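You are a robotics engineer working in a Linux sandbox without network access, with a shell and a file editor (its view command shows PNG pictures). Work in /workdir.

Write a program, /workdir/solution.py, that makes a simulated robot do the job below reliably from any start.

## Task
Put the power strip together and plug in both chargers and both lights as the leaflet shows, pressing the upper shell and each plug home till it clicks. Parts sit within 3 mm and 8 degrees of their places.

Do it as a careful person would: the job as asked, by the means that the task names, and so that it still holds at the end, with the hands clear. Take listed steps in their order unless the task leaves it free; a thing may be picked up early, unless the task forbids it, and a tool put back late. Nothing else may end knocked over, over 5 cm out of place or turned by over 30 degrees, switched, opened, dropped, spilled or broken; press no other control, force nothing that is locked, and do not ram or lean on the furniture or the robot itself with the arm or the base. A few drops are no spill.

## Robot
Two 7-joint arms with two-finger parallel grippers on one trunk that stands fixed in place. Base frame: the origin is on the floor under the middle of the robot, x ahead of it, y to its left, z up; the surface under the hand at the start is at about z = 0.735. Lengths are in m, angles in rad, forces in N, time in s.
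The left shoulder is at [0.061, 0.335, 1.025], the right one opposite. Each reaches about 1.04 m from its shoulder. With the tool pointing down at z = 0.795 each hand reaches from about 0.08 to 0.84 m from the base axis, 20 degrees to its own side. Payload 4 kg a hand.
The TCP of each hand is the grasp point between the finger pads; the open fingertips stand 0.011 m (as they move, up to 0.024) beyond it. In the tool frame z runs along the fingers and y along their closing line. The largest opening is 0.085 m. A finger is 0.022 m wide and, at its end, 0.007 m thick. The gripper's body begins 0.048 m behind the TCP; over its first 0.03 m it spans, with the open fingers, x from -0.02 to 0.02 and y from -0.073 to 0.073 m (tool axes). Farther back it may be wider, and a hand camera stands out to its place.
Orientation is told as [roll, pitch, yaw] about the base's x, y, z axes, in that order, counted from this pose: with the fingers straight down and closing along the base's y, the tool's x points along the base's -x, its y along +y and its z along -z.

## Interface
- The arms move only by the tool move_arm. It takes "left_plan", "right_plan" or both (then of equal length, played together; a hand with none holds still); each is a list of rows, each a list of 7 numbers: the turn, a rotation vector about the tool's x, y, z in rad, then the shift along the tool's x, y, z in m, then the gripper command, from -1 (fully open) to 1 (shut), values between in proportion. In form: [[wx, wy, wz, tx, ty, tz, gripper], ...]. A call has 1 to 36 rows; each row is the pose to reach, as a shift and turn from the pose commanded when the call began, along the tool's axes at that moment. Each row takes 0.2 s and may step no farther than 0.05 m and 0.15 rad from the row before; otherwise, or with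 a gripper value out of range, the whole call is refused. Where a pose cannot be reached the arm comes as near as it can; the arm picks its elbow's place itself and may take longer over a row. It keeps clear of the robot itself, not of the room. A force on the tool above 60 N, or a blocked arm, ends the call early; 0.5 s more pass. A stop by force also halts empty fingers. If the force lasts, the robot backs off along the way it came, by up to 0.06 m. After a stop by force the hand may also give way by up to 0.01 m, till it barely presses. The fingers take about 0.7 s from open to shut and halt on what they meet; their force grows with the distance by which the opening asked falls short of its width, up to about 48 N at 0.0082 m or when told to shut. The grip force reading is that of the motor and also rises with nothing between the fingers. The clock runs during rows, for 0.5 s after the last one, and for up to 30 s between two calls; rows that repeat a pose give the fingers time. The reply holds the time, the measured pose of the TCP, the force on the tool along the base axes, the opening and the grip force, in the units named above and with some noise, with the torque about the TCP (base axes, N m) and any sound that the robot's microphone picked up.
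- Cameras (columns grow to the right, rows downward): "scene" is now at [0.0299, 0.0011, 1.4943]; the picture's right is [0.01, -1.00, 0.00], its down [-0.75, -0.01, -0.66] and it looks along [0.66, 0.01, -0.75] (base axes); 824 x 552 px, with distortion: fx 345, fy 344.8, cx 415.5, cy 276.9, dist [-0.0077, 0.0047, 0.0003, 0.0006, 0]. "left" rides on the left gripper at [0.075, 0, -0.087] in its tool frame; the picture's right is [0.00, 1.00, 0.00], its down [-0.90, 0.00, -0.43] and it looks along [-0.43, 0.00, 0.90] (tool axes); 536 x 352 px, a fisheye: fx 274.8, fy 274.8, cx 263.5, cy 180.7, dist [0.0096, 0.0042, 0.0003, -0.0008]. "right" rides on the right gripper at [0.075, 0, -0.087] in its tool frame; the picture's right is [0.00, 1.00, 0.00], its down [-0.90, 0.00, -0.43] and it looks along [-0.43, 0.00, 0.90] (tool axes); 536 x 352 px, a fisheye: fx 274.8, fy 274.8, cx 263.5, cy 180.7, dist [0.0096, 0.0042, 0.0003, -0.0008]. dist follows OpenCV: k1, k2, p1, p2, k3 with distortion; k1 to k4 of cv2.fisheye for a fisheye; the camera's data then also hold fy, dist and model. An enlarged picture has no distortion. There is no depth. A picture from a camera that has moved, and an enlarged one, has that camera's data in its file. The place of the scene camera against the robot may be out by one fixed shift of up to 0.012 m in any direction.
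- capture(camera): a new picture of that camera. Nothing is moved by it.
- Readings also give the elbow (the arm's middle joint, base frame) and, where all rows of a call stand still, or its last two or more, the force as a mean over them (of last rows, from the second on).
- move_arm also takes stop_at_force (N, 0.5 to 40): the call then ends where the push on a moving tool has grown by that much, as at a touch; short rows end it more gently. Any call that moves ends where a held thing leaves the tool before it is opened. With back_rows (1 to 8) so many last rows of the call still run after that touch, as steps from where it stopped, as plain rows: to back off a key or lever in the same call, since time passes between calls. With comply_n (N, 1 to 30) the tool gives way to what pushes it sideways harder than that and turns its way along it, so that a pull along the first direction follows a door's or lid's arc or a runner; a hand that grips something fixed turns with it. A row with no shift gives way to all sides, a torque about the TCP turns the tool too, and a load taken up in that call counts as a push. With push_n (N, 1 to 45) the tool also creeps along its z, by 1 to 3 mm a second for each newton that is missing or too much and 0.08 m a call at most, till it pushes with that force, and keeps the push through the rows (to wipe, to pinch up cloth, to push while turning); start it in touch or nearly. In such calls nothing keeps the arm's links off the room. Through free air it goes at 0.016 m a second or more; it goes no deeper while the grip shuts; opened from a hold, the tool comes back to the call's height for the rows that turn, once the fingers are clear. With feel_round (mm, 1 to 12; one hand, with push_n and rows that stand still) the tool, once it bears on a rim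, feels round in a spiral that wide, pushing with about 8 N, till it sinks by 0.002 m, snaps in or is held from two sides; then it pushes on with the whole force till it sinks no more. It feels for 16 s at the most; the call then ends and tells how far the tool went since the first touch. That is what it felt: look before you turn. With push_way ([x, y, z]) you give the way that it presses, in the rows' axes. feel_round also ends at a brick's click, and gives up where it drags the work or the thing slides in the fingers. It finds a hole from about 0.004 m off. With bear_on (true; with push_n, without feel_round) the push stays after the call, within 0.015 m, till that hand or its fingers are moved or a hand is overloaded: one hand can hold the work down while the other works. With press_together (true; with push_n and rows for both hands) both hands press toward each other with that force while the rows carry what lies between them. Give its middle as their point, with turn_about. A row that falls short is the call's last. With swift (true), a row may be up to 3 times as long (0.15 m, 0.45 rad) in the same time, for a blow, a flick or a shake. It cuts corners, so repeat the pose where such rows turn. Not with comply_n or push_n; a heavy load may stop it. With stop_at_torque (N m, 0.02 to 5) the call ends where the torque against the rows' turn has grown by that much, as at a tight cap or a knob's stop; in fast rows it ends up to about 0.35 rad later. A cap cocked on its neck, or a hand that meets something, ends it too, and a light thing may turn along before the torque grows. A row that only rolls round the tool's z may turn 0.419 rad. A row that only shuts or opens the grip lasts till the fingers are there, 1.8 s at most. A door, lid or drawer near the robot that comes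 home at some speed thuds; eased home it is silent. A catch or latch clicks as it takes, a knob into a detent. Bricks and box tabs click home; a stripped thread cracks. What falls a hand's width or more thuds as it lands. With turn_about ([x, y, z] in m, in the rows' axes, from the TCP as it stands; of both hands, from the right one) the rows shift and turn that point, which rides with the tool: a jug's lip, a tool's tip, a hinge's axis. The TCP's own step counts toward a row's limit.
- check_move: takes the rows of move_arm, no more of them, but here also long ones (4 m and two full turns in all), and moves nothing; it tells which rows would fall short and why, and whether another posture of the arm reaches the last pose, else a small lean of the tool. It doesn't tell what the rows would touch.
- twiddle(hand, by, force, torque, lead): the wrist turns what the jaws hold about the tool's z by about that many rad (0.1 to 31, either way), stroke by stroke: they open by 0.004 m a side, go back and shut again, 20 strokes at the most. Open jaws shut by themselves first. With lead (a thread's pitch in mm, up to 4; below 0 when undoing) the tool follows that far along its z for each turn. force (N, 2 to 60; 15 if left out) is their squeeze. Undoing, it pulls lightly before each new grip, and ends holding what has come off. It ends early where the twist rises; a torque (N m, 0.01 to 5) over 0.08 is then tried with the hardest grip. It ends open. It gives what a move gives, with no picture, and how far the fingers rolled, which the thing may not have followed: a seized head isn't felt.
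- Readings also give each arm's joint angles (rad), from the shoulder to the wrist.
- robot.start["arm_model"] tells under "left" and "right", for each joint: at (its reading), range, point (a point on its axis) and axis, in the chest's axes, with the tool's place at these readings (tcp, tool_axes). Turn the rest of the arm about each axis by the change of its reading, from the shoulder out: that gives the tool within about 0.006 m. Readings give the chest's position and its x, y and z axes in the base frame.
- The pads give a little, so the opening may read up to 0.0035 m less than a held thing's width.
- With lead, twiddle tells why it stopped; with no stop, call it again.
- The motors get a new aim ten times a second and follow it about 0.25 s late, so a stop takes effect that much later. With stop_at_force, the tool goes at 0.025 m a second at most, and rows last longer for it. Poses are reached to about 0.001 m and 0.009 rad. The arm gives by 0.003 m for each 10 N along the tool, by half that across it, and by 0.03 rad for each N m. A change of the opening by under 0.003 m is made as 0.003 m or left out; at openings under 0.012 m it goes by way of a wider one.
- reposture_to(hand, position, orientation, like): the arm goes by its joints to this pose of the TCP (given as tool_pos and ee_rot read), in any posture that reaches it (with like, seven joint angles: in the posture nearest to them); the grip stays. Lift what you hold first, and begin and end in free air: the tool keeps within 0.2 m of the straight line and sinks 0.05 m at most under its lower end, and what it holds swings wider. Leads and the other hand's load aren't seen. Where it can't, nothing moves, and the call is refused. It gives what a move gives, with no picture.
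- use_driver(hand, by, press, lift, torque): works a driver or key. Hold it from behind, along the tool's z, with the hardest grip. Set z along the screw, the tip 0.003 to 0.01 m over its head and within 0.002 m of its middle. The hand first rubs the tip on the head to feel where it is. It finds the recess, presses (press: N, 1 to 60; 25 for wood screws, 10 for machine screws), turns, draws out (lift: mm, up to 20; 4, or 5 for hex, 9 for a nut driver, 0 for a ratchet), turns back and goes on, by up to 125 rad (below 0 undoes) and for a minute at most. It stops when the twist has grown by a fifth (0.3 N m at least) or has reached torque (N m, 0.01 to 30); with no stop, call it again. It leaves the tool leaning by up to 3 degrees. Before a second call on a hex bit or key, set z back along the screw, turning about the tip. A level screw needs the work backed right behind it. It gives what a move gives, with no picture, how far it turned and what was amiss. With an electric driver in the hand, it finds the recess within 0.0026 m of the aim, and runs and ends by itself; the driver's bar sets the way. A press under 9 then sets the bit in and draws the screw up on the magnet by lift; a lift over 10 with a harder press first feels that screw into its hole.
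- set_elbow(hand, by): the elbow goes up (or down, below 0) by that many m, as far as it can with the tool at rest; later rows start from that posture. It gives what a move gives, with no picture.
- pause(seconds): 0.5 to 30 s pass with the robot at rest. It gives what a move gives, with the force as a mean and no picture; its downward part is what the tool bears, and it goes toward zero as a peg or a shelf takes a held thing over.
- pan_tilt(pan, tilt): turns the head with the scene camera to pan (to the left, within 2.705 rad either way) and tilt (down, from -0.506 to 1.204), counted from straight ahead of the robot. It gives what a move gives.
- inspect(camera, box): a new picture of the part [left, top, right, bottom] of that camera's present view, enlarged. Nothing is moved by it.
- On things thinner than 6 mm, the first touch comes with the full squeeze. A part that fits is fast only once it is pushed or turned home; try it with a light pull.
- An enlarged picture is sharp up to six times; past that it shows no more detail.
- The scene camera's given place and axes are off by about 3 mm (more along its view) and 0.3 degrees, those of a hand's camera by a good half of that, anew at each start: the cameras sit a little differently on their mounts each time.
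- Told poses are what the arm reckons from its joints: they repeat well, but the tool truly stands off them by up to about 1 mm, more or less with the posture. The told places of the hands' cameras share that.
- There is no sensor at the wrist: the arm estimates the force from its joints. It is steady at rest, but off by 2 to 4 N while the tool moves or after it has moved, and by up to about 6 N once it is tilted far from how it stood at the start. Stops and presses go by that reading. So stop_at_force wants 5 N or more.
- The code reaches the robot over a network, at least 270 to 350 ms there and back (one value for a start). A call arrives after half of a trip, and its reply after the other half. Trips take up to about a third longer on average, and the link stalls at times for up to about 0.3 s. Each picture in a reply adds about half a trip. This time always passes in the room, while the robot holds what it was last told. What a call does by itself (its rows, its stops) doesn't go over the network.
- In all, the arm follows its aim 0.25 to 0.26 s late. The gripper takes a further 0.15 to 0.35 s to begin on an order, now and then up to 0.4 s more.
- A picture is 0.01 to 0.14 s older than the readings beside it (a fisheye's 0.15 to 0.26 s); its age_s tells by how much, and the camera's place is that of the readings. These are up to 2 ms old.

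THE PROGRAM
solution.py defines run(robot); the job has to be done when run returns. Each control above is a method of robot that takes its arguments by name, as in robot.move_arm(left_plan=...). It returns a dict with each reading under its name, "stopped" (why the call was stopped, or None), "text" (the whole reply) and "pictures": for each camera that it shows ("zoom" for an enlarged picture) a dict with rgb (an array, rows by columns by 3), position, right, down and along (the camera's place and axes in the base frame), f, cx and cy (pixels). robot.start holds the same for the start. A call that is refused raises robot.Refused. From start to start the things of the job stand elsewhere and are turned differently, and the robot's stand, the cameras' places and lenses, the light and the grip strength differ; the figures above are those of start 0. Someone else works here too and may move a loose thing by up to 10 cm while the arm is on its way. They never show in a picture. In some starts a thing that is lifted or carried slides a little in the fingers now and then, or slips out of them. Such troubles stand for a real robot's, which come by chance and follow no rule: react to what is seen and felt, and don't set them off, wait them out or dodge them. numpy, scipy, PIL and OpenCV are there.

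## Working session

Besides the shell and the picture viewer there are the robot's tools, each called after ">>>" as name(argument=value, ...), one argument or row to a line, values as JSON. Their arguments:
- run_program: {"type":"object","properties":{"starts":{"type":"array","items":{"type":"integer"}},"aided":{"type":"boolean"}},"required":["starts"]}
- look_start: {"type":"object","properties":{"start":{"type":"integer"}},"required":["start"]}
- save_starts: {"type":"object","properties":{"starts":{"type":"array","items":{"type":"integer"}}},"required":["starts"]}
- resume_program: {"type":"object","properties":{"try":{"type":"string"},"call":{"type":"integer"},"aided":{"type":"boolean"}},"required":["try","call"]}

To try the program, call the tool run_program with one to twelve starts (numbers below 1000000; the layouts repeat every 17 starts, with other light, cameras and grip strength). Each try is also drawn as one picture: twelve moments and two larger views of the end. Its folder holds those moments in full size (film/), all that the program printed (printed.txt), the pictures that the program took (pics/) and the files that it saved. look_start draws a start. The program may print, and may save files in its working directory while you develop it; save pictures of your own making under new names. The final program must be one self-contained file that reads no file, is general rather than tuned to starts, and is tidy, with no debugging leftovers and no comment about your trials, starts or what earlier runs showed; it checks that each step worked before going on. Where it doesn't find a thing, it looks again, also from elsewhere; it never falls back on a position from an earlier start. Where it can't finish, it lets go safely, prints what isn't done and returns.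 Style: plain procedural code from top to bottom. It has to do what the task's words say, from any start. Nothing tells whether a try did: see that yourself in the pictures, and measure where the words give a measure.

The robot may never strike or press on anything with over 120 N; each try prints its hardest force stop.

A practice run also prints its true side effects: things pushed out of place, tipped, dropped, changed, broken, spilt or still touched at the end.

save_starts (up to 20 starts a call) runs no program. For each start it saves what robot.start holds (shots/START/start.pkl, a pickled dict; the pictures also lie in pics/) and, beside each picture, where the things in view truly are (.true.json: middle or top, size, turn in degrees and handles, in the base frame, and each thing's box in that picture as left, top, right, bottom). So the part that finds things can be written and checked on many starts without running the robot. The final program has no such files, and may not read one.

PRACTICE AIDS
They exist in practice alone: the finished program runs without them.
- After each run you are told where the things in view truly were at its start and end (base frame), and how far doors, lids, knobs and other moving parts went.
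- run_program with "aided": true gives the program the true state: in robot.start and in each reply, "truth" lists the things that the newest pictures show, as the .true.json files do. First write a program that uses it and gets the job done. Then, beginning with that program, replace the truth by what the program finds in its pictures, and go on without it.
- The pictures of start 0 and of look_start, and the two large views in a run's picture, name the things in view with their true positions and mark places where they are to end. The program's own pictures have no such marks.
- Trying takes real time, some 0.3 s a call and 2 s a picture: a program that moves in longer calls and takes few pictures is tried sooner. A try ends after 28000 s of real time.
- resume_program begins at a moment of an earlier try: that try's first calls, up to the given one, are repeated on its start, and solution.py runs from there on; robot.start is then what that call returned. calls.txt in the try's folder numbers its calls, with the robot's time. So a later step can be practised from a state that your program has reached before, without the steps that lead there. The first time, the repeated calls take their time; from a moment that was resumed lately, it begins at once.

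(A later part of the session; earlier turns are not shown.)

```bash
cd /workdir && cat src/c_fit.py src/d_arm.py
```

```text
# ---------------------------------------------------------------------------
# Colours and pictures.
# ---------------------------------------------------------------------------

# Each colour: a tolerance and a chain of points in the plane of log(red / green) and log(blue / green).
PALETTE = {
    "blue": (0.05, [(-0.32, 0.33), (-0.22, 0.28), (-0.15, 0.27)]),
    "grey": (0.05, [(-0.03, 0.18), (0.03, 0.08), (0.08, -0.02), (0.01, 0.0)]),
    "wood": (0.05, [(0.21, -0.17), (0.14, -0.22), (0.26, -0.29), (0.33, -0.38)]),
    "teal": (0.10, [(-1.25, 0.1), (-0.85, 0.14), (-0.5, 0.08)]),
    "green": (0.09, [(-0.33, -0.2), (-0.6, -0.2), (-0.65, -0.45), (-0.3, -0.4)]),
    "pink": (0.06, [(0.27, 0.12), (0.5, 0.19), (0.58, 0.24), (0.55, 0.08)]),
    "purple": (0.10, [(0.3, 0.45), (0.4, 0.58), (0.45, 0.75)]),
    "red": (0.15, [(0.9, -0.03), (1.3, -0.08), (1.7, -0.1)]),
    "yellow": (0.07, [(0.15, -0.6), (0.2, -0.9), (0.22, -1.35)]),
    "orange": (0.06, [(0.3, -0.58), (0.48, -0.85), (0.56, -1.05), (0.63, -0.7), (0.48, -0.36)]),
    "steel": (0.3, [(-0.1, 0.2), (0.3, -0.3)]),
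    "brass": (0.12, [(-0.15, -0.1), (-0.05, -0.45), (0.2, -0.65), (0.3, -1.1), (0.6, -0.8)]),
}
COLOURS = list(PALETTE)
BOARD_COLOUR = np.array([0.77, 1.0, 1.365])
GLARE = 235.0
EDGE_STRENGTH = 4.0
CHANCE_SCORE = np.array([0.08, 0.2, 0.12])


def colour_table():
    grid = np.stack(np.meshgrid(*[np.arange(-200, 200) / 100] * 2, indexing="ij"), -1)
    layers = []
    for tolerance, chain in PALETTE.values():
        least = np.inf
        for a, b in zip(np.array(chain[:-1]), np.array(chain[1:])):
            share = np.clip((grid - a) @ (b - a) / ((b - a) @ (b - a)), 0, 1)
            least = np.minimum(least, np.linalg.norm(grid - a - share[..., None] * (b - a), axis=-1))
        layers.append(1 / (1 + (least / (1.4 * tolerance)) ** 4))
    return np.array(layers, np.float32)


COLOUR_TABLE = colour_table()


def chroma(rgb):
    logs = np.log(rgb + 8)
    return logs[..., ::2] - logs[..., 1:2]


def likeness(rgb, colour):
    """From 0 to 1, how well pixels match a colour (a name, or numbers into COLOURS)."""
    cell = np.clip(np.rint(chroma(rgb) * 100) + 200, 0, 399).astype(int)
    return COLOUR_TABLE[COLOURS.index(colour) if isinstance(colour, str) else colour, cell[..., 0], cell[..., 1]]


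def told_pose(picture):
    turn = Rotation.from_matrix(np.array([picture["right"], picture["down"], picture["along"]]).T).as_rotvec()
    return frame(1000 * np.array(picture["position"]), turn)


def make_view(picture, mount_error=np.eye(4), cast=(1, 1, 1)):
    """An enlarged picture, ready for fitting."""
    told = told_pose(picture)
    image = cv2.GaussianBlur(np.asarray(picture["rgb"], np.float32) / np.float32(cast), (0, 0), 0.9)
    return dict(image=image, told=told, pose=told @ mount_error, f=picture["f"], hand=[],
                centre=np.array([picture["cx"], picture["cy"]]))


def project(view, points):
    """Pixels of points given in the camera's frame."""
    return points[..., :2] / np.maximum(points[..., 2:], 1.0) * view["f"] + view["centre"]


def in_picture(view, pixels, margin=4):
    return ((pixels >= margin) & (pixels < np.array(view["image"].shape[1::-1]) - 1 - margin)).all(-1)


# ---------------------------------------------------------------------------
# Fitting shapes to the edges in pictures.
# ---------------------------------------------------------------------------

def shape_lines(body, pose, view):
    """Rows of: start, end, a point on the material's side, colour, kind of edge and owning solid."""
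    eye, rows = inv(pose)[:3, 3], []

    def add(starts, ends, inner, colour, kind, owner):
        rows.append(np.hstack([starts, ends, np.broadcast_to(inner, starts.shape),
                               np.tile((COLOURS.index(colour), kind, owner), (len(starts), 1))]))

    for index, solid in enumerate(body["solids"]):
        if not solid["colour"]:
            continue
        pixels = project(view, apply(pose, solid["skin"])).astype(np.float32)
        rim = solid["skin"][cv2.convexHull(pixels, returnPoints=False)[:, 0]]
        add(rim, np.roll(rim, 1, 0), solid["middle"], solid["colour"],
            CREASE if solid["colour"] == "steel" else BORDER, index)
        if not solid["radius"] and not solid["round"]:
            facing = np.sign(eye - solid["middle"]) * (np.abs(eye - solid["middle"]) > 1.05 * solid["half"] + 4)
            for axis in np.eye(3):
                if np.count_nonzero(facing * (1 - axis)) == 2:
                    ends = solid["middle"] + solid["half"] * (facing * (1 - axis) + [[-1], [1]] * axis)
                    add(ends[:1], ends[1:], solid["middle"], solid["colour"], CREASE, index)
    for points, colour in body["holes"]:
        add(points, np.roll(points, 1, 0), 1.2 * points - 0.2 * points.mean(0), colour, HOLE, -1)
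    return np.vstack(rows)


def outline(body, pose, view, covers=(), spacing=5):
    """Points along the shape's visible edges, with their pixels, outward normals, colours and kinds.

    The pose of the shape, and of the things that may cover it, is given in the camera's frame.
    """
    lines = shape_lines(body, pose, view)
    ends = project(view, apply(pose, lines[:, :6].reshape(-1, 2, 3)))
    lengths = np.clip(np.linalg.norm(ends[:, 1] - ends[:, 0], axis=1), 1e-6, 3000)
    run = np.cumsum(lengths)
    marks = np.arange(spacing / 2, run[-1], spacing)
    which = np.searchsorted(run, marks)
    lines, share = lines[which], (run[which] - marks) / lengths[which]
    points = lines[:, :3] + share[:, None] * (lines[:, 3:6] - lines[:, :3])
    seen = apply(pose, points)
    pixels = project(view, seen)
    normals = unit(ends[which, 1] - ends[which, 0])[:, ::-1] * (1, -1)
    normals *= np.sign(((pixels - project(view, apply(pose, lines[:, 6:9]))) * normals).sum(1))[:, None]
    colours, kinds, owners = lines[:, 9:].T.astype(int)
    keep = (seen[:, 2] > 20) & in_picture(view, pixels) & ~hidden_by(body, pose, np.zeros(3), seen, owners)
    for cover, cover_pose, grow in covers:
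        keep &= ~hidden_by(cover, cover_pose, np.zeros(3), seen, grow=grow)
    for index, solid in enumerate(body["solids"]):
        if solid["colour"]:
            alike = (kinds == BORDER) & (owners != index) & (colours == COLOURS.index(solid["colour"]))
            if alike.any():
                kinds[alike & hidden_by(dict(solids=[solid]), pose, np.zeros(3), 3 * seen)] = CREASE
    scale = view["f"] / np.median(seen[keep, 2]) if keep.any() else 1.0
    return dict(points=points[keep], pixels=pixels[keep], normals=normals[keep], colours=colours[keep],
                kinds=kinds[keep], scale=scale, view=view)


def edges_near(marks, reach):
    """Offsets along the normals, and scores, of the likeliest edges within so many pixels of an outline."""
    steps = np.arange(-reach - 4, reach + 5, dtype=np.float32)
    normals, profile = marks["normals"], 0
    for aside in (-2, 0, 2):
        grid = (marks["pixels"] + aside * normals[:, ::-1] * (1, -1))[:, None] + steps[:, None] * normals[:, None]
        profile = profile + cv2.remap(marks["view"]["image"], grid.astype(np.float32), None, cv2.INTER_LINEAR,
                                      borderMode=cv2.BORDER_REPLICATE) / 3
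    level = 16 * np.sqrt(profile + 8)
    slope = np.linalg.norm(level[:, 4:-2] - level[:, 2:-4], axis=2)
    before, here, after = slope[:, :-2], slope[:, 1:-1], slope[:, 2:]
    offsets = steps[4:-4] + 0.5 * (before - after) / np.minimum(before - 2 * here + after, -1e-6)
    scores = np.where((here >= before) & (here > after) & (here > EDGE_STRENGTH), here / (here + 3 * EDGE_STRENGTH), 0)
    alike = likeness(profile, marks["colours"][:, None])
    inside, outside = np.maximum(alike[:, :-8], alike[:, 2:-6]), np.minimum(alike[:, 8:], alike[:, 6:-2])
    darker = level[:, 1:-7].sum(2) > level[:, 7:-1].sum(2)
    kinds = marks["kinds"][:, None]
    scores = scores * (0.1 + 0.9 * inside) * np.select(
        [kinds == BORDER, kinds == CREASE], [1 - 0.6 * outside, 0.15 + 0.6 * outside], 0.2 + 0.8 * darker)
    best = np.argsort(-scores, axis=1)[:, :4]
    scores = np.take_along_axis(scores, best, 1)
    return np.where(scores > 0, np.take_along_axis(offsets, best, 1), 1e3), scores


def fit_edges(body, views, place, spread, covers=None, reaches=(4, 1.5, 0.8), spacing=5):
    """Finds the numbers x for which the shape, at place(x, view) in the camera's frame, lies on the edges.

    spread tells how far each number may be from zero beforehand. Returns x, the mean edge score along
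    the visible outline, and the length of outline that the pictures bear out less the length they belie.
    """
    spread = np.array(spread, float)
    x, weight, kinds, scales = np.zeros(len(spread)), None, None, None
    for reach in reaches:
        slopes, offsets, scores, scales, kinds = [], [], [], [], []
        for view in views:
            marks = outline(body, place(x, view), view, covers(view) if covers else (), spacing)
            if len(marks["points"]) < 5:
                continue
            shifted = [project(view, apply(place(x + 1e-3 * step, view), marks["points"])) for step in np.eye(len(x))]
            slopes.append((((np.array(shifted) - marks["pixels"]) * marks["normals"]).sum(2) / 1e-3).T)
            found = edges_near(marks, int(max(3, reach * marks["scale"])))
            offsets.append(found[0])
            scores.append(found[1])
            scales.append(np.full((len(found[0]), 1), marks["scale"]))
            kinds.append(marks["kinds"][:, None])
        if not slopes:
            return x, 0.0, 0.0
        slopes, offsets, scores, scales, kinds = map(np.vstack, (slopes, offsets, scores, scales, kinds))
        step = search_step(slopes / scales, offsets / scales, scores, spread, x, reach) if reach > 1.9 else 0 * x
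        for width in (0.25, 0.2, 0.15, 0.15):
            misses = offsets - (slopes @ step)[:, None]
            weights = scores * np.exp(-0.5 * (misses / np.maximum(width * min(reach, 3) * scales, 1.0)) ** 2)
            choice = weights.argmax(1)[:, None]
            offset, weight = np.take_along_axis(offsets, choice, 1), np.take_along_axis(weights, choice, 1)
            trust = weight / (1.5 + 0.2 * scales) ** 2
            normal = slopes.T @ (slopes * trust) + np.diag(spread ** -2)
            step = np.linalg.solve(normal, (slopes.T @ (trust * offset))[:, 0] - x / spread ** 2)
        x = x + step
    return x, weight.mean(), ((weight - CHANCE_SCORE[kinds]) * spacing / scales).sum()


def search_step(slopes, offsets, scores, spread, x, reach):
    """A random search for the step that brings most of the outline near good edges."""
    dice = np.random.default_rng(0)
    some = dice.permutation(len(slopes))[:250]
    slopes, offsets, scores = slopes[some], offsets[some], scores[some]
    scatter = np.linalg.inv(slopes.T @ slopes / len(slopes) / (0.35 * reach) ** 2 + np.diag(spread ** -2))
    root, kept = np.linalg.cholesky(scatter), np.zeros((1, len(x)))
    for count, size, width in ((600, 1.0, 0.2), (300, 0.4, 0.15), (300, 0.2, 0.1)):
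        steps = kept[dice.integers(len(kept), size=count)] + size * dice.normal(size=(count, len(x))) @ root.T
        steps = np.vstack([kept, steps])
        misses = (offsets - (steps @ slopes.T)[..., None]) / (width * reach)
        worth = (scores / (1 + misses ** 2)).max(2).mean(1) - 0.002 * (((x + steps) / spread) ** 2).sum(1)
        kept = steps[np.argsort(-worth)[:10]]
    return kept[0]


# ---------------------------------------------------------------------------
# Moving the arms and taking pictures.
# ---------------------------------------------------------------------------

HANDS = ("left", "right")
SIDE = {"left": 1, "right": -1}
OTHER = {"left": "right", "right": "left"}
FINGERS_DOWN = frame(turn=(0, np.pi, 0))
FULL_OPENING = 85.0
WRIST_LENGTH = 309.5
ARM_REACH = 731.0


class Trouble(Exception):
    """A step that didn't work as meant."""


def note_readings(world, reply):
    for hand in HANDS:
        arm = world[hand]
        if hand + "_tool_pos" in reply:
            turn = Rotation.from_euler("xyz", reply[hand + "_ee_rot"]).as_rotvec()
            arm["pose"] = frame(1000 * np.array(reply[hand + "_tool_pos"]), turn) @ FINGERS_DOWN
            arm["force"] = np.array(reply[hand + "_wrist_force"])
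            arm["width"] = 1000 * reply[hand + "_grip_width"]
    world["clicks"] += len(re.findall("heard:.*(click|snap)", reply["text"]))


def tool_pose(position, yaw, lean=(0, 0, 0)):
    """Fingers down, turned by yaw about the vertical, then leant by a level rotation vector."""
    return frame(position, lean) @ frame(turn=(0, 0, yaw)) @ FINGERS_DOWN


def wrist_turn(world, hand, pose):
    """How far the wrist is wound from its stop (0 to a full turn), and the distance from shoulder to wrist."""
    forearm = apply(pose, (0, 0, -WRIST_LENGTH)) - world[hand]["shoulder"]
    local = pose[:3, :3].T @ forearm
    return (SIDE[hand] * np.arctan2(-local[1], -local[0]) + 0.5) % (2 * np.pi) - 0.5, np.linalg.norm(forearm)


def pose_numbers(world, hand, pose):
    """Position, yaw and lean of a tool pose, with the yaw counted the way the wrist can wind."""
    axis = np.cross(-EZ, pose[:3, 2])
    lean = unit(axis) * np.arctan2(np.linalg.norm(axis), -pose[2, 2])
    upright = frame(turn=-lean) @ pose
    yaw = np.arctan2(-upright[1, 0], -upright[0, 0])
    wound = SIDE[hand] * wrist_turn(world, hand, pose)[0]
    return np.r_[pose[:3, 3], wound + wrap(yaw - wound), lean]


def poses_between(world, hand, start, end, step):
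    """Evenly spaced poses, at most a step apart; a radian of turn counts as 330 mm."""
    a, b = pose_numbers(world, hand, start), pose_numbers(world, hand, end)
    turn = np.abs(b - a)[3] + np.linalg.norm((b - a)[4:])
    count = max(1, int(np.ceil(max(np.linalg.norm((b - a)[:3]), 330 * turn) / step)))
    return [tool_pose(n[:3], n[3], n[4:]) for n in np.linspace(a, b, count + 1)[1:]]


def rows_for(start, poses, opening):
    steps = [inv(start) @ pose for pose in poses]
    grip = float(np.clip(1 - 2 * opening / FULL_OPENING, -1, 1))
    return [[*map(float, turn_of(step)), *map(float, step[:3, 3] / 1000), grip] for step in steps]


def follow(world, hand, poses, opening=None, touching=False, **options):
    """Takes the tool through the poses, one row each. Returns why it stopped, if it did.

    Rows count from the commanded pose, which the robot doesn't tell; it is tracked here as the aim.
    In free air the measured pose corrects the aim; while touching it doesn't, since the arm gives.
    """
    arm = world[hand]
    arm["opening"] = arm["opening"] if opening is None else opening
    for first in range(0, len(poses), 36):
        part = poses[first:first + 36]
        reply = world["robot"].move_arm(**{hand + "_plan": rows_for(arm["aim"], part, arm["opening"])}, **options)
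        note_readings(world, reply)
        gap, twist = off_by(arm["pose"], part[-1])
        if options.get("push_n") or (reply["stopped"] and not touching):
            arm["aim"] = arm["pose"]
        elif reply["stopped"]:
            way = unit(part[-1][:3, 3] - arm["aim"][:3, 3])
            arm["aim"] = moved(part[-1], way * (way @ (arm["pose"] - part[-1])[:3, 3]))
        elif touching:
            arm["aim"] = part[-1]
        else:
            share = 1.0 if gap > 2.5 or twist > 0.025 else 0.25
            miss = inv(part[-1]) @ arm["pose"]
            arm["aim"] = part[-1] @ frame(share * miss[:3, 3], share * turn_of(miss))
        if reply["stopped"]:
            return reply["stopped"]
    return None


def move(world, hand, goal, step=46.0, opening=None, settle=0, **options):
    poses = poses_between(world, hand, world[hand]["aim"], goal, step)
    return follow(world, hand, poses + [goal] * settle, opening, **options)


def off_by(pose, goal):
    return np.linalg.norm(pose[:3, 3] - goal[:3, 3]), np.linalg.norm(turn_of(inv(pose) @ goal))


def enlarge(world, camera, points, margin=0.0):
    """An enlarged picture of the part of a camera's view that holds the points."""
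    lens = world[camera]["lens"]
    told = world[camera]["pose"] @ world[camera]["mount"]
    seen = apply(inv(told), points)
    seen = (seen[:, None] + margin * SIGNS[::2, [0, 1]] @ np.eye(3)[:2]).reshape(-1, 3)
    outward = np.hypot(seen[:, 0], seen[:, 1]) + 1e-9
    angle = np.arctan2(outward, seen[:, 2])
    radius = angle if lens["model"] == "fisheye" else np.tan(np.minimum(angle, 1.4))
    pixels = lens["f"] * seen[:, :2] * (radius / outward)[:, None] + (lens["cx"], lens["cy"])
    size = np.array(lens["size"])
    low = np.clip(pixels.min(0), 0, size - 40)
    high = np.clip(pixels.max(0), low + 40, size)
    reply = world["robot"].inspect(camera=camera, box=[int(n) for n in (*low, *high)])
    view = make_view(reply["pictures"]["zoom"], world[camera]["mount_error"], world[camera]["cast"])
    if camera in HANDS:
        view["hand"] = [(hand_cover(world[camera]["width"]), world[camera]["pose"])]
    return view


def new_world(robot):
    start = robot.start
    world = dict(robot=robot, clicks=0, strip=None, leaflet=None,
                 things=[dict(kind=kind, goal=goal, pose=None, done=False, failed=[], stagings=0)
                         for kind, goal in STEPS])
    for camera in (*HANDS, "scene"):
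        picture = start["pictures"][camera]
        lens = dict({key: picture[key] for key in ("model", "f", "cx", "cy")}, size=picture["rgb"].shape[1::-1])
        world[camera] = dict(lens=lens, pose=np.eye(4), mount_error=np.eye(4), cast=np.ones(3))
    note_readings(world, start)
    for camera in (*HANDS, "scene"):
        world[camera]["mount"] = inv(world[camera]["pose"]) @ told_pose(start["pictures"][camera])
    for hand in HANDS:
        shoulder = np.array(start["chest position"]) + start["arm_model"][hand]["point"][1] @ np.array(start["chest axes"])
        world[hand].update(shoulder=1000 * shoulder, opening=FULL_OPENING, aim=world[hand]["pose"], load=None)
    return world
```

```bash
cd /workdir && cat src/e_find.py src/f_plan.py
```

```text
# ---------------------------------------------------------------------------
# Finding things. A thing is a dict with its kind, its pose (None while unknown) and its goal.
# ---------------------------------------------------------------------------

RESTS = [frame(turn=turn) for turn in ((0, 0, 0), (0, QUARTER, 0), (QUARTER, 0, 0), (np.pi, 0, 0))]


def body_of(thing):
    return KINDS[thing["kind"]]["body"]


def centre_of(thing):
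    return apply(thing["pose"], body_of(thing)["middle"])


def scenery(world, *without):
    """Shapes and poses of all that is known to stand on the table."""
    return [(JIG, world["strip"]), (LEAFLET, world["leaflet"])] + [
        (body_of(thing), thing["pose"]) for thing in world["things"]
        if thing["pose"] is not None and not any(thing is other for other in without)]


def nudged(pose, x, about):
    """A pose after a small shift and a turn in hundredths of a radian."""
    return moved(pose, x[:3], np.array(x[3:6]) / 100, about)


def covers_in(view, others):
    back = inv(view["pose"])
    return [(body, back @ pose, 0.5) for body, pose in others + view["hand"]]


def near_things(others, body, pose, reach=60):
    skin = apply(pose, body["skin"][::max(1, len(body["skin"]) // 60)])
    return [(other, place) for other, place in others if distance_to(other, place, skin).min() < reach]


def fit_pose(body, pose, views, spread, others=(), reaches=(4, 1.5, 0.8), axes=np.eye(4)):
    """Lays a shape on its edges. spread holds the shifts and turns (0.01 rad) allowed, along the given axes."""
    others = near_things(others, body, pose)
    local, middle = inv(axes) @ pose, apply(inv(axes) @ pose, body["middle"])
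    x, score, support = fit_edges(body, views, lambda x, view: inv(view["pose"]) @ axes @ nudged(local, x, middle),
                                  spread, lambda view: covers_in(view, others), reaches)
    return axes @ nudged(local, x, middle), score, support


def paint(canvas, body, pose, view, corner=(0, 0), scale=1.0, value=None):
    """Draws a shape's solids from far to near, with their colours' numbers from 1 or with one value."""
    pose = inv(view["pose"]) @ pose
    solids = sorted(body["solids"], key=lambda solid: -np.linalg.norm(apply(pose, solid["middle"])))
    if value is None:
        patches = [(solid["skin"], COLOURS.index(solid["colour"]) + 1) for solid in solids if solid["colour"]]
        patches += [(line, 0) for line, _ in body["holes"] if inv(pose)[2, 3] > line[0, 2]]
    else:
        patches = [(solid["skin"], value) for solid in solids]
    for points, number in patches:
        seen = apply(pose, points)
        if seen[:, 2].max() > 20:
            pixels = np.clip(((project(view, seen) - corner + 0.5) * scale - 0.5) * 8, -3e5, 3e5)
            cv2.fillConvexPoly(canvas, cv2.convexHull(pixels.astype(np.int32)), number, shift=3)
    return canvas


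def evidence(view, body, others, scale):
    """For each colour of a shape, a reduced picture of how much each pixel speaks for it (-0.5 to 0.5)."""
    image = cv2.resize(view["image"], None, fx=scale, fy=scale, interpolation=cv2.INTER_AREA)
    taken = np.zeros(image.shape[:2], np.uint8)
    for value, shapes in ((2, others), (3, view["hand"])):
        for other, pose in shapes:
            paint(taken, other, pose, view, scale=scale, value=1 if other is JIG else value)
    layers = {}
    for colour in {solid["colour"] for solid in body["solids"]} - {None, "steel"}:
        layer = likeness(image, colour) - 0.5
        layer = np.where(image.max(2) < GLARE, layer, np.maximum(layer, -0.05))
        explained = taken >= (1 if colour in ("grey", "brass") else 2)
        layers[COLOURS.index(colour) + 1] = np.select(
            [taken == 3, explained], [0, np.minimum(layer, -0.1) / 2], layer).astype(np.float32)
    return layers


def colour_match(body, pose, view, others):
    """How well the visible pixels of a shape have its colours, from -1 to 1."""
    scale = 0.35
    image = cv2.resize(view["image"], None, fx=scale, fy=scale, interpolation=cv2.INTER_AREA)
    numbers = paint(np.zeros(image.shape[:2], np.uint8), body, pose, view, scale=scale)
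    inside = in_picture(view, project(view, apply(inv(view["pose"]) @ pose, body["skin"])), -8).mean()
    whole = np.count_nonzero(numbers) * (1.0 if inside > 0.9 else 3.0)
    eye = view["pose"][:3, 3]
    for other, place in view["hand"] + [(other, place) for other, place in others if other is not JIG
                                        and np.linalg.norm(place[:3, 3] - eye) < np.linalg.norm(pose[:3, 3] - eye)]:
        paint(numbers, other, place, view, scale=scale, value=0)
    shown = (numbers > 0) & ((image.max(2) < GLARE) | (numbers == COLOURS.index("grey") + 1))
    return (2 * likeness(image[shown], numbers[shown] - 1) - 1).sum() / max(shown.sum(), 0.4 * whole, 20)


def on_level(view, pixels, height):
    """Where the rays through pixels meet a level plane."""
    rays = np.c_[(np.atleast_2d(pixels) - view["centre"]) / view["f"], np.ones(len(np.atleast_2d(pixels)))]
    rays, eye = rays @ view["pose"][:3, :3].T, view["pose"][:3, 3]
    return eye + rays * (height - eye[2]) / np.minimum(rays[:, 2:], -1e-3)


def support_height(world, point):
    """The height of the table, the board or the strip as far as it is built, under a point."""
    x, y, _ = apply(inv(world["strip"]), point)
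    if abs(x) < 135 and abs(y) < 27:
        closed = any(thing["done"] and thing["kind"] == "upper shell" for thing in world["things"])
        return world["strip"][2, 3] + (STRIP_TOP if closed else 12.0)
    on_board = distance_to(BOARD, np.eye(4), (x, y, -1)) < 0
    return world["strip"][2, 3] - (0.0 if on_board else BOARD_THICKNESS)


def guesses(world, kind, view, others, near, radius):
    """Likely resting poses of a kind of part in a picture, from its colours alone; the best first."""
    body, middle = KINDS[kind]["body"], KINDS[kind]["body"]["middle"]
    size = np.linalg.norm(body["skin"] - middle, axis=1).max()
    per_mm = view["f"] / np.linalg.norm(near - view["pose"][:3, 3])
    scale = min(1.0, (0.9 if size < 100 else 0.5) / per_mm)
    layers = evidence(view, body, others, scale)
    mask = (layers[COLOURS.index(KINDS[kind]["colour"]) + 1] > 0).astype(np.uint8)
    spots = on_level(view, (np.c_[columns, rows] + 0.5) / scale - 0.5, near[2])
    mask[rows, columns] = np.linalg.norm(spots - near, axis=1) < radius + size
    _, _, boxes, centres = cv2.connectedComponentsWithStats(cv2.morphologyEx(mask, cv2.MORPH_OPEN, np.ones((3, 3))))
    pad = int(2.6 * size * per_mm * scale)
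    layers = {number: np.pad(layer, pad, constant_values=-0.1) for number, layer in layers.items()}
    found = []
    for blob in 1 + np.argsort(-boxes[1:, 4])[:5]:
        if boxes[blob, 4] < max(0.25 * boxes[1:, 4].max(), 30 * (per_mm * scale) ** 2):
            break
        pixel = (centres[blob] + 0.5) / scale - 0.5
        left, top, width, height = boxes[blob, :4] + (pad, pad, 0, 0)
        for number, rest in enumerate(RESTS):
            rise = np.ptp(apply(rest, body["skin"])[:, 2]) / 2
            if rise > 35:
                continue
            level = world["strip"][2, 3]
            for _ in range(2):
                level = support_height(world, on_level(view, pixel, level + rise)[0])
            span = np.pi if body["even"] and number in (0, 3) else 2 * np.pi
            for yaw in np.arange(0, span, span / np.ceil(span * size / 6)):
                pose = frame(on_level(view, pixel, level + rise)[0], (0, 0, yaw)) @ rest @ frame(-middle)
                pixels = project(view, apply(inv(view["pose"]) @ pose, body["skin"]))
                corner = pixels.min(0) - 2 / scale
                columns, rows = np.minimum(np.ptp(pixels, axis=0) * scale + 5, pad).astype(int)
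                stamp = paint(np.zeros((rows, columns), np.uint8), body, pose, view, corner, scale)
                x, y = left - columns * 3 // 4, top - rows * 3 // 4
                window = np.s_[y:top + height + rows * 3 // 4 + 1, x:left + width + columns * 3 // 4 + 1]
                votes = sum(cv2.matchTemplate(layer[window], (stamp == colour).astype(np.float32), cv2.TM_CCORR)
                            for colour, layer in layers.items())
                _, best, _, place = cv2.minMaxLoc(votes)
                shift = (np.array(place) + (x - pad, y - pad)) / scale - corner
                pose[:3, 3] += np.diff(on_level(view, [pixel, pixel + shift], level + rise), axis=0)[0]
                found.append((best, pose))
    return [pose for best, pose in sorted(found, key=lambda item: -item[0]) if best > 0]


def alike(body, a, b, gap=10.0, twist=0.45):
    """Whether a shape looks nearly the same in two poses."""
    twists = [off_by(a @ frame(turn=(0, 0, yaw)), b)[1] for yaw in (0, np.pi * body["even"])]
    return np.linalg.norm(apply(a, body["middle"]) - apply(b, body["middle"])) < gap and min(twists) < twist


def judge(body, pose, view, others, spread, reaches=(4, 1.5, 0.8)):
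    """The fitted pose, its merit (about 1 if true, under 0.5 if false) and the weight of its evidence."""
    pose, edges, support = fit_pose(body, pose, [view], spread, others, reaches)
    colours = max(0.0, colour_match(body, pose, view, others))
    return pose, np.sqrt(2.2 * edges * colours), support * colours * (1 + 0.3 * pose[2, 2])


def search_view(world, thing, view, near, radius):
    """The best pose of a thing within a radius of a point, and its merit."""
    body, others = body_of(thing), scenery(world, thing)
    tried, results = [], [(None, 0.0, 0.0)]
    for guess in guesses(world, thing["kind"], view, others, near, radius):
        if not any(alike(body, guess, pose) for pose in tried):
            tried.append(guess)
            results.append(judge(body, guess, view, others, (4, 4, 4, 10, 10, 10), (5, 2, 1)))
            if len(tried) == 12:
                break
    return max(results, key=lambda result: result[2])


def board_pixels(view):
    mask = cv2.morphologyEx((likeness(view["image"], "blue") > 0.3).astype(np.uint8), cv2.MORPH_OPEN, np.ones((3, 3)))
    count, labels, boxes, _ = cv2.connectedComponentsWithStats(mask)
    if count < 2:
        raise Trouble("the blue work board isn't in view")
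    return np.nonzero(labels == 1 + boxes[1:, 4].argmax())


def colour_cast(view):
    """A camera's tint, from how the board looks in it."""
    colour = np.median(view["image"][board_pixels(view)], 0)
    return colour / colour[1] / BOARD_COLOUR


def find_board(view):
    """The strip's frame from a picture of the whole table, and its edge score."""
    rows, columns = board_pixels(view)
    level = TABLE_HEIGHT + BOARD_THICKNESS
    centre, sides, angle = cv2.minAreaRect(on_level(view, np.c_[columns, rows], level)[:, :2].astype(np.float32))
    yaw = np.radians(angle) + (QUARTER if sides[1] > sides[0] else 0)
    fits = [fit_pose(JIG, frame((*centre, level), (0, 0, yaw + turn)) @ frame(-BOARD["middle"] * (1, 1, 0)), [view],
                     (8, 8, 0.1, 0.1, 0.1, 2), reaches=(15, 6, 3, 2)) for turn in (0, np.pi)]
    return max(fits, key=lambda fit: fit[1])[:2]


def correct_camera(world, views, spread, reaches):
    """Fits the error of a camera's mount, and the strip's place, to pictures of the jig."""
    strip, others = world["strip"], scenery(world)[2:]

    def mount(x):
        return frame(x[:3], x[3:6] / 100)

    def place(x):
        return moved(strip, (x[6], x[7], 0), (0, 0, x[8] / 100))

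    x, score, _ = fit_edges(JIG, views, lambda x, view: inv(view["pose"] @ mount(x)) @ place(x), spread,
                            lambda view: covers_in(view, others), reaches)
    for view in views:
        view["pose"] = view["pose"] @ mount(x)
    return mount(x), place(x), score


# ---------------------------------------------------------------------------
# Room for the hand: height maps of what stands on the table, one cell to the millimetre.
# ---------------------------------------------------------------------------

MAP_CORNER = np.array([200.0, -850.0])
MAP_SIZE = np.array([950, 1700])
# Grades of clearance, each as a distance aside and a distance above.
CLEARANCES = ((1, 0.7), (2, 1.5), (4, 2.5), (8, 3.5))


def height_map(world, *without):
    heights = np.full(MAP_SIZE, TABLE_HEIGHT, np.float32)
    for body, pose in [(BOARD, world["strip"])] + scenery(world, *without):
        back = inv(pose)
        ray = np.where(np.abs(back[:3, 2]) < 1e-9, 1e-9, back[:3, 2])
        for solid in body["solids"]:
            corners = apply(pose, solid["middle"] + SIGNS * solid["half"])[:, :2] - MAP_CORNER
            low, high = np.clip([corners.min(0), corners.max(0) + 1], 0, MAP_SIZE).astype(int)
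            cells = np.mgrid[low[0]:high[0], low[1]:high[1], 0:1][..., 0].transpose(1, 2, 0) + (*MAP_CORNER, 0)
            starts = apply(back, cells) - solid["middle"]
            a, b = (-solid["half"] - starts) / ray, (solid["half"] - starts) / ray
            enter, leave = np.minimum(a, b).max(-1), np.maximum(a, b).min(-1)
            window = heights[low[0]:high[0], low[1]:high[1]]
            window[:] = np.where(enter < leave, np.maximum(window, leave), window)
    return heights


def widened(heights, aside, above=0.0):
    return cv2.dilate(heights, cv2.getStructuringElement(cv2.MORPH_ELLIPSE, (2 * aside + 1,) * 2)) + above


def graded_maps(world, *without):
    heights = height_map(world, *without)
    return [widened(heights, *grade) for grade in CLEARANCES]


def headroom(heights, points):
    """The least height of points (along the last but one axis) over a map."""
    cells = np.clip(np.rint(points[..., :2] - MAP_CORNER).astype(int), 0, MAP_SIZE - 1)
    return (points[..., 2] - heights[cells[..., 0], cells[..., 1]]).min(-1)


@functools.lru_cache(None)
def hand_points(opening, spread):
    fingers = surface_points(finger_solids(opening, spread), (2.8, 2.8, 5, 5, 7, 7, 9, 9))
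    return np.vstack([fingers, HAND_BODY_POINTS])


def underside(points):
    """The lowest of the points over each patch of floor, leaving out those too high to meet anything."""
    points = points[np.argsort(points[:, 2])]
    points = points[(points[:, 2] < points[0, 2] + 85) | (np.abs(points[:, :2]).max(1) > 60)]
    return points[np.unique(np.rint(points[:, :2] / 2.5) @ (1, 1000), return_index=True)[1]]


def clearance_grades(maps, turn, positions, opening, spread):
    """For a turn of the tool and each of its positions, how many grades of clearance the hand keeps."""
    points, grades = underside(hand_points(opening, spread) @ turn.T), np.zeros(len(positions), int)
    for grade, heights in enumerate(maps):
        alive = np.nonzero(grades == grade)[0]
        grades[alive] += headroom(heights, positions[alive, None] + points) > 0
    return grades


# ---------------------------------------------------------------------------
# Choosing how to grip a part so that the same grip can also put it where it is to go.
# ---------------------------------------------------------------------------

LOOK_RISE = 45.0
MOST_LEAN = np.radians(62)
UPPER_ARM, FOREARM = 420.8, 314.4
PICK_SPREADS = (7.0, 3.5)
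GRADE_WORTH = np.array([-np.inf, -3.5, -1.5, -0.4, 0.0])


def strain(world, hand, turn, positions):
    """What it costs the arm to hold the tool at these positions or a little over them; infinite if it can't."""
    wrists = positions - WRIST_LENGTH * turn[:, 2] - world[hand]["shoulder"]
    span = np.maximum(np.linalg.norm(wrists, axis=1), np.linalg.norm(wrists + LOOK_RISE * EZ, axis=1))
    along = unit(wrists)
    at_wrist = np.arccos(np.clip((span ** 2 + FOREARM ** 2 - UPPER_ARM ** 2) / (2 * span * FOREARM), -1, 1))
    forearms = np.cos(at_wrist)[:, None] * along - np.sin(at_wrist)[:, None] * unit(EZ - along[:, 2:] * along)
    bend = np.arccos(np.clip(forearms @ turn[:, 2], -1, 1))
    wound = wrist_turn(world, hand, axes_frame(positions.mean(0), *turn.T))[0]
    lean = np.arccos(np.clip(-turn[2, 2], -1, 1))
    cost = (np.maximum(span - 700, 0) / 20) ** 2 + (lean / 0.8) ** 2 + 4 * np.maximum(0.45 - bend, 0)
    cost += 0.1 * abs(wound - 1.5) + 3 * max(0.4 - wound, wound - 5.0, 0)
    return np.where((span < ARM_REACH) & (bend < 1.95) & (0.05 < wound < 5.5), cost, np.inf)


@functools.lru_cache(None)
def holds_of(kind, number, angle):
    """Where the tool can stand on a pair of faces with its fingers at an angle, and how well each place holds."""
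    body, face = KINDS[kind]["body"], KINDS[kind]["faces"][number]
    across, first, second = np.eye(3)[(face["axis"] + np.arange(3)) % 3]
    along = np.cos(angle) * first + np.sin(angle) * second
    aside, width = np.cross(across, along), (face["high"] - face["low"]) @ across
    sizes, middle = (face["high"] - face["low"]) * (1 - across), (face["high"] + face["low"]) / 2
    steps = [((np.arange(n) + 0.5) / n - 0.5) * size for n, size in zip(np.maximum(sizes // 1.2, 1), sizes)]
    patch = middle + np.array(list(itertools.product(*steps)))
    steps = [np.linspace(-0.6, 0.6, 13) * max(size, 14) * (size > 0) if size < 100 else np.linspace(-48, 48, 9)
             for size in sizes]
    tips = middle + np.unique(list(itertools.product(*steps)), axis=0)
    depth = (tips @ along)[:, None] - patch @ along
    touch = (np.abs((tips @ aside)[:, None] - patch @ aside) < 11) & (depth > 0) & (depth < 37)
    area = touch.mean(1) * np.prod(sizes + across)
    off = touch @ patch / np.maximum(touch.sum(1), 1)[:, None] - body["middle"]
    worth = face["worth"] + 1.5 * np.log(np.clip(area, 1, 400) / 100) - np.linalg.norm(off * (1, 1, 0.3), axis=1) / 15
    positions = apply(face["axes"], tips - fingertip(width) * along)
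    turn = face["axes"][:3, :3] @ np.array([aside, across, along]).T
    local = (surface_points(body["solids"], [3.5] * 9)[None] - positions[:, None]) @ turn
    in_line = np.abs(local[..., 0]) < 12.5
    under_pad = in_line & (np.abs(local[..., 1]) > width / 2 + 0.5) & (local[..., 2] < fingertip(width) + 1.5)
    in_palm = (np.abs(local[..., 0]) < 22) & (local[..., 2] < -32)
    free = (area > face["least_area"]) & ~(under_pad | in_palm).any(1)
    return turn, positions[free], worth[free], width


def release_spread(width):
    """How far each finger opens to let go; the jaws can't stand at under 12 mm."""
    return max(3.0, (13 - width) / 2)


def can_point(turn):
    """Whether the tool's lean, and the tilt of its closing line, are within bounds."""
    return turn[2, 2] < -np.cos(MOST_LEAN) and abs(turn[2, 1]) < 0.37


def picks_for(world, kind, pose, maps):
    """All the grips with which a hand can take a part at a pose, each with the worth of its holds."""
    picks = []
    for number, angle in itertools.product(range(len(KINDS[kind]["faces"])), np.radians(np.arange(0, 360, 5))):
        grip, holds, worth, width = holds_of(kind, number, angle)
        if not len(holds) or not can_point(pose[:3, :3] @ grip):
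            continue
        starts, spreads = apply(pose, holds), np.maximum(PICK_SPREADS, release_spread(width))
        for grip in (grip, grip * (-1, -1, 1)):
            turn = pose[:3, :3] @ grip
            costs = {hand: strain(world, hand, turn, starts) for hand in HANDS}
            if np.isinf(list(costs.values())).all():
                continue
            room = np.array([GRADE_WORTH[clearance_grades(maps, turn, starts, width, spread)] - 1.2 * index
                             for index, spread in enumerate(spreads)])
            for hand in HANDS:
                total = worth + room.max(0) - costs[hand]
                good = np.isfinite(total)
                if good.any():
                    picks.append(dict(hand=hand, grip=grip, width=width, holds=holds[good], worth=total[good], pose=pose,
                                      openings=width + 2 * spreads[room.argmax(0)[good]]))
    return picks


def plans_for(world, picks, targets, maps, seated, drop=0.0):
    """Ways to put a part at one of the targets with one of the grips that can take it, the best first."""
    plans = []
    for pick, target in itertools.product(picks, targets):
        hand, width, turn = pick["hand"], pick["width"], target[:3, :3] @ pick["grip"]
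        if not can_point(turn):
            continue
        ends = apply(raised(target, drop), pick["holds"])
        total = pick["worth"] - strain(world, hand, turn, ends)
        if np.isfinite(total).any():
            total = total + 0.6 * GRADE_WORTH[clearance_grades(maps, turn, ends, width, release_spread(width))]
        best = total.argmax()
        if np.isfinite(total[best]):
            grasp = axes_frame(pick["holds"][best], *pick["grip"].T)
            winding = [wrist_turn(world, hand, place @ grasp)[0] for place in (pick["pose"], target)]
            plans.append(dict(hand=hand, grasp=grasp, width=width, opening=pick["openings"][best], target=target,
                              seated=seated, worth=total[best] - 0.2 * np.ptp(winding)))
    return sorted(plans, key=lambda plan: -plan["worth"])


def goals_of(world, thing):
    goal = world["strip"] @ frame(thing["goal"])
    return [goal, goal @ frame(turn=(0, 0, np.pi))] if KINDS[thing["kind"]]["reversible"] else [goal]


def free_spots(world, thing, maps):
    """Places on the board with the most room around them, near the robot and the part rather than far."""
    level = world["strip"][2, 3]
    room = cv2.distanceTransform((np.abs(maps[0] - level - CLEARANCES[0][1]) < 0.5).astype(np.uint8), cv2.DIST_L2, 5)
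    open_air = cv2.distanceTransform((maps[0] < level + 6).astype(np.uint8), cv2.DIST_L2, 5)
    cells = np.argwhere(room[::10, ::10] > 34) * 10
    spots = np.c_[cells + MAP_CORNER, np.full(len(cells), level)]
    worth = np.minimum(open_air[tuple(cells.T)], 75) - 0.15 * spots[:, 0] - 0.05 * np.linalg.norm(
        spots - centre_of(thing), axis=1)
    chosen = []
    for spot in spots[np.argsort(-worth)]:
        if all(np.linalg.norm(spot - other) > 70 for other in chosen):
            chosen.append(spot)
    return chosen[:4]


def seating_plans(world, thing, picks, maps):
    return plans_for(world, picks, goals_of(world, thing), maps, True, KINDS[thing["kind"]].get("drop", 0.0))


def staging_plans(world, thing, picks, maps):
    """Ways to move a part to a free spot from which it can be put in its place, the best first."""
    body, spots = body_of(thing), free_spots(world, thing, maps)
    sides = [rest for rest in RESTS + [frame(turn=(0, -QUARTER, 0)), frame(turn=(-QUARTER, 0, 0))]
             if steady(body, rest)]
    sides.sort(key=lambda rest: -rest[2, :3] @ thing["pose"][2, :3])
    for rest, spot in itertools.product(sides[:5], spots):
        plans, rise = [], np.ptp(apply(rest, body["skin"])[:, 2]) / 2
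        for yaw in np.arange(8) * np.pi / 4:
            stage = frame(spot + rise * EZ, (0, 0, yaw)) @ rest @ frame(-body["middle"])
            if headroom(maps[-1], apply(stage, surface_points(body["solids"], [5] * 9))) < -CLEARANCES[-1][1] - 1:
                continue
            there = plans_for(world, picks, [stage], maps, False)[:3]
            onward = there and seating_plans(world, thing, picks_for(world, thing["kind"], stage, maps), maps)
            if onward:
                plans += [dict(plan, worth=plan["worth"] + onward[0]["worth"]) for plan in there]
        if plans:
            return sorted(plans, key=lambda plan: -plan["worth"])
    return []


def steady(body, rest):
    """Whether a shape can stand in an attitude: low enough, and on a base that isn't narrow."""
    points = apply(rest, body["skin"])
    base = points[points[:, 2] < points[:, 2].min() + 1.5]
    return np.ptp(base[:, :2], axis=0).min() > 0.3 * np.ptp(points[:, 2])
```

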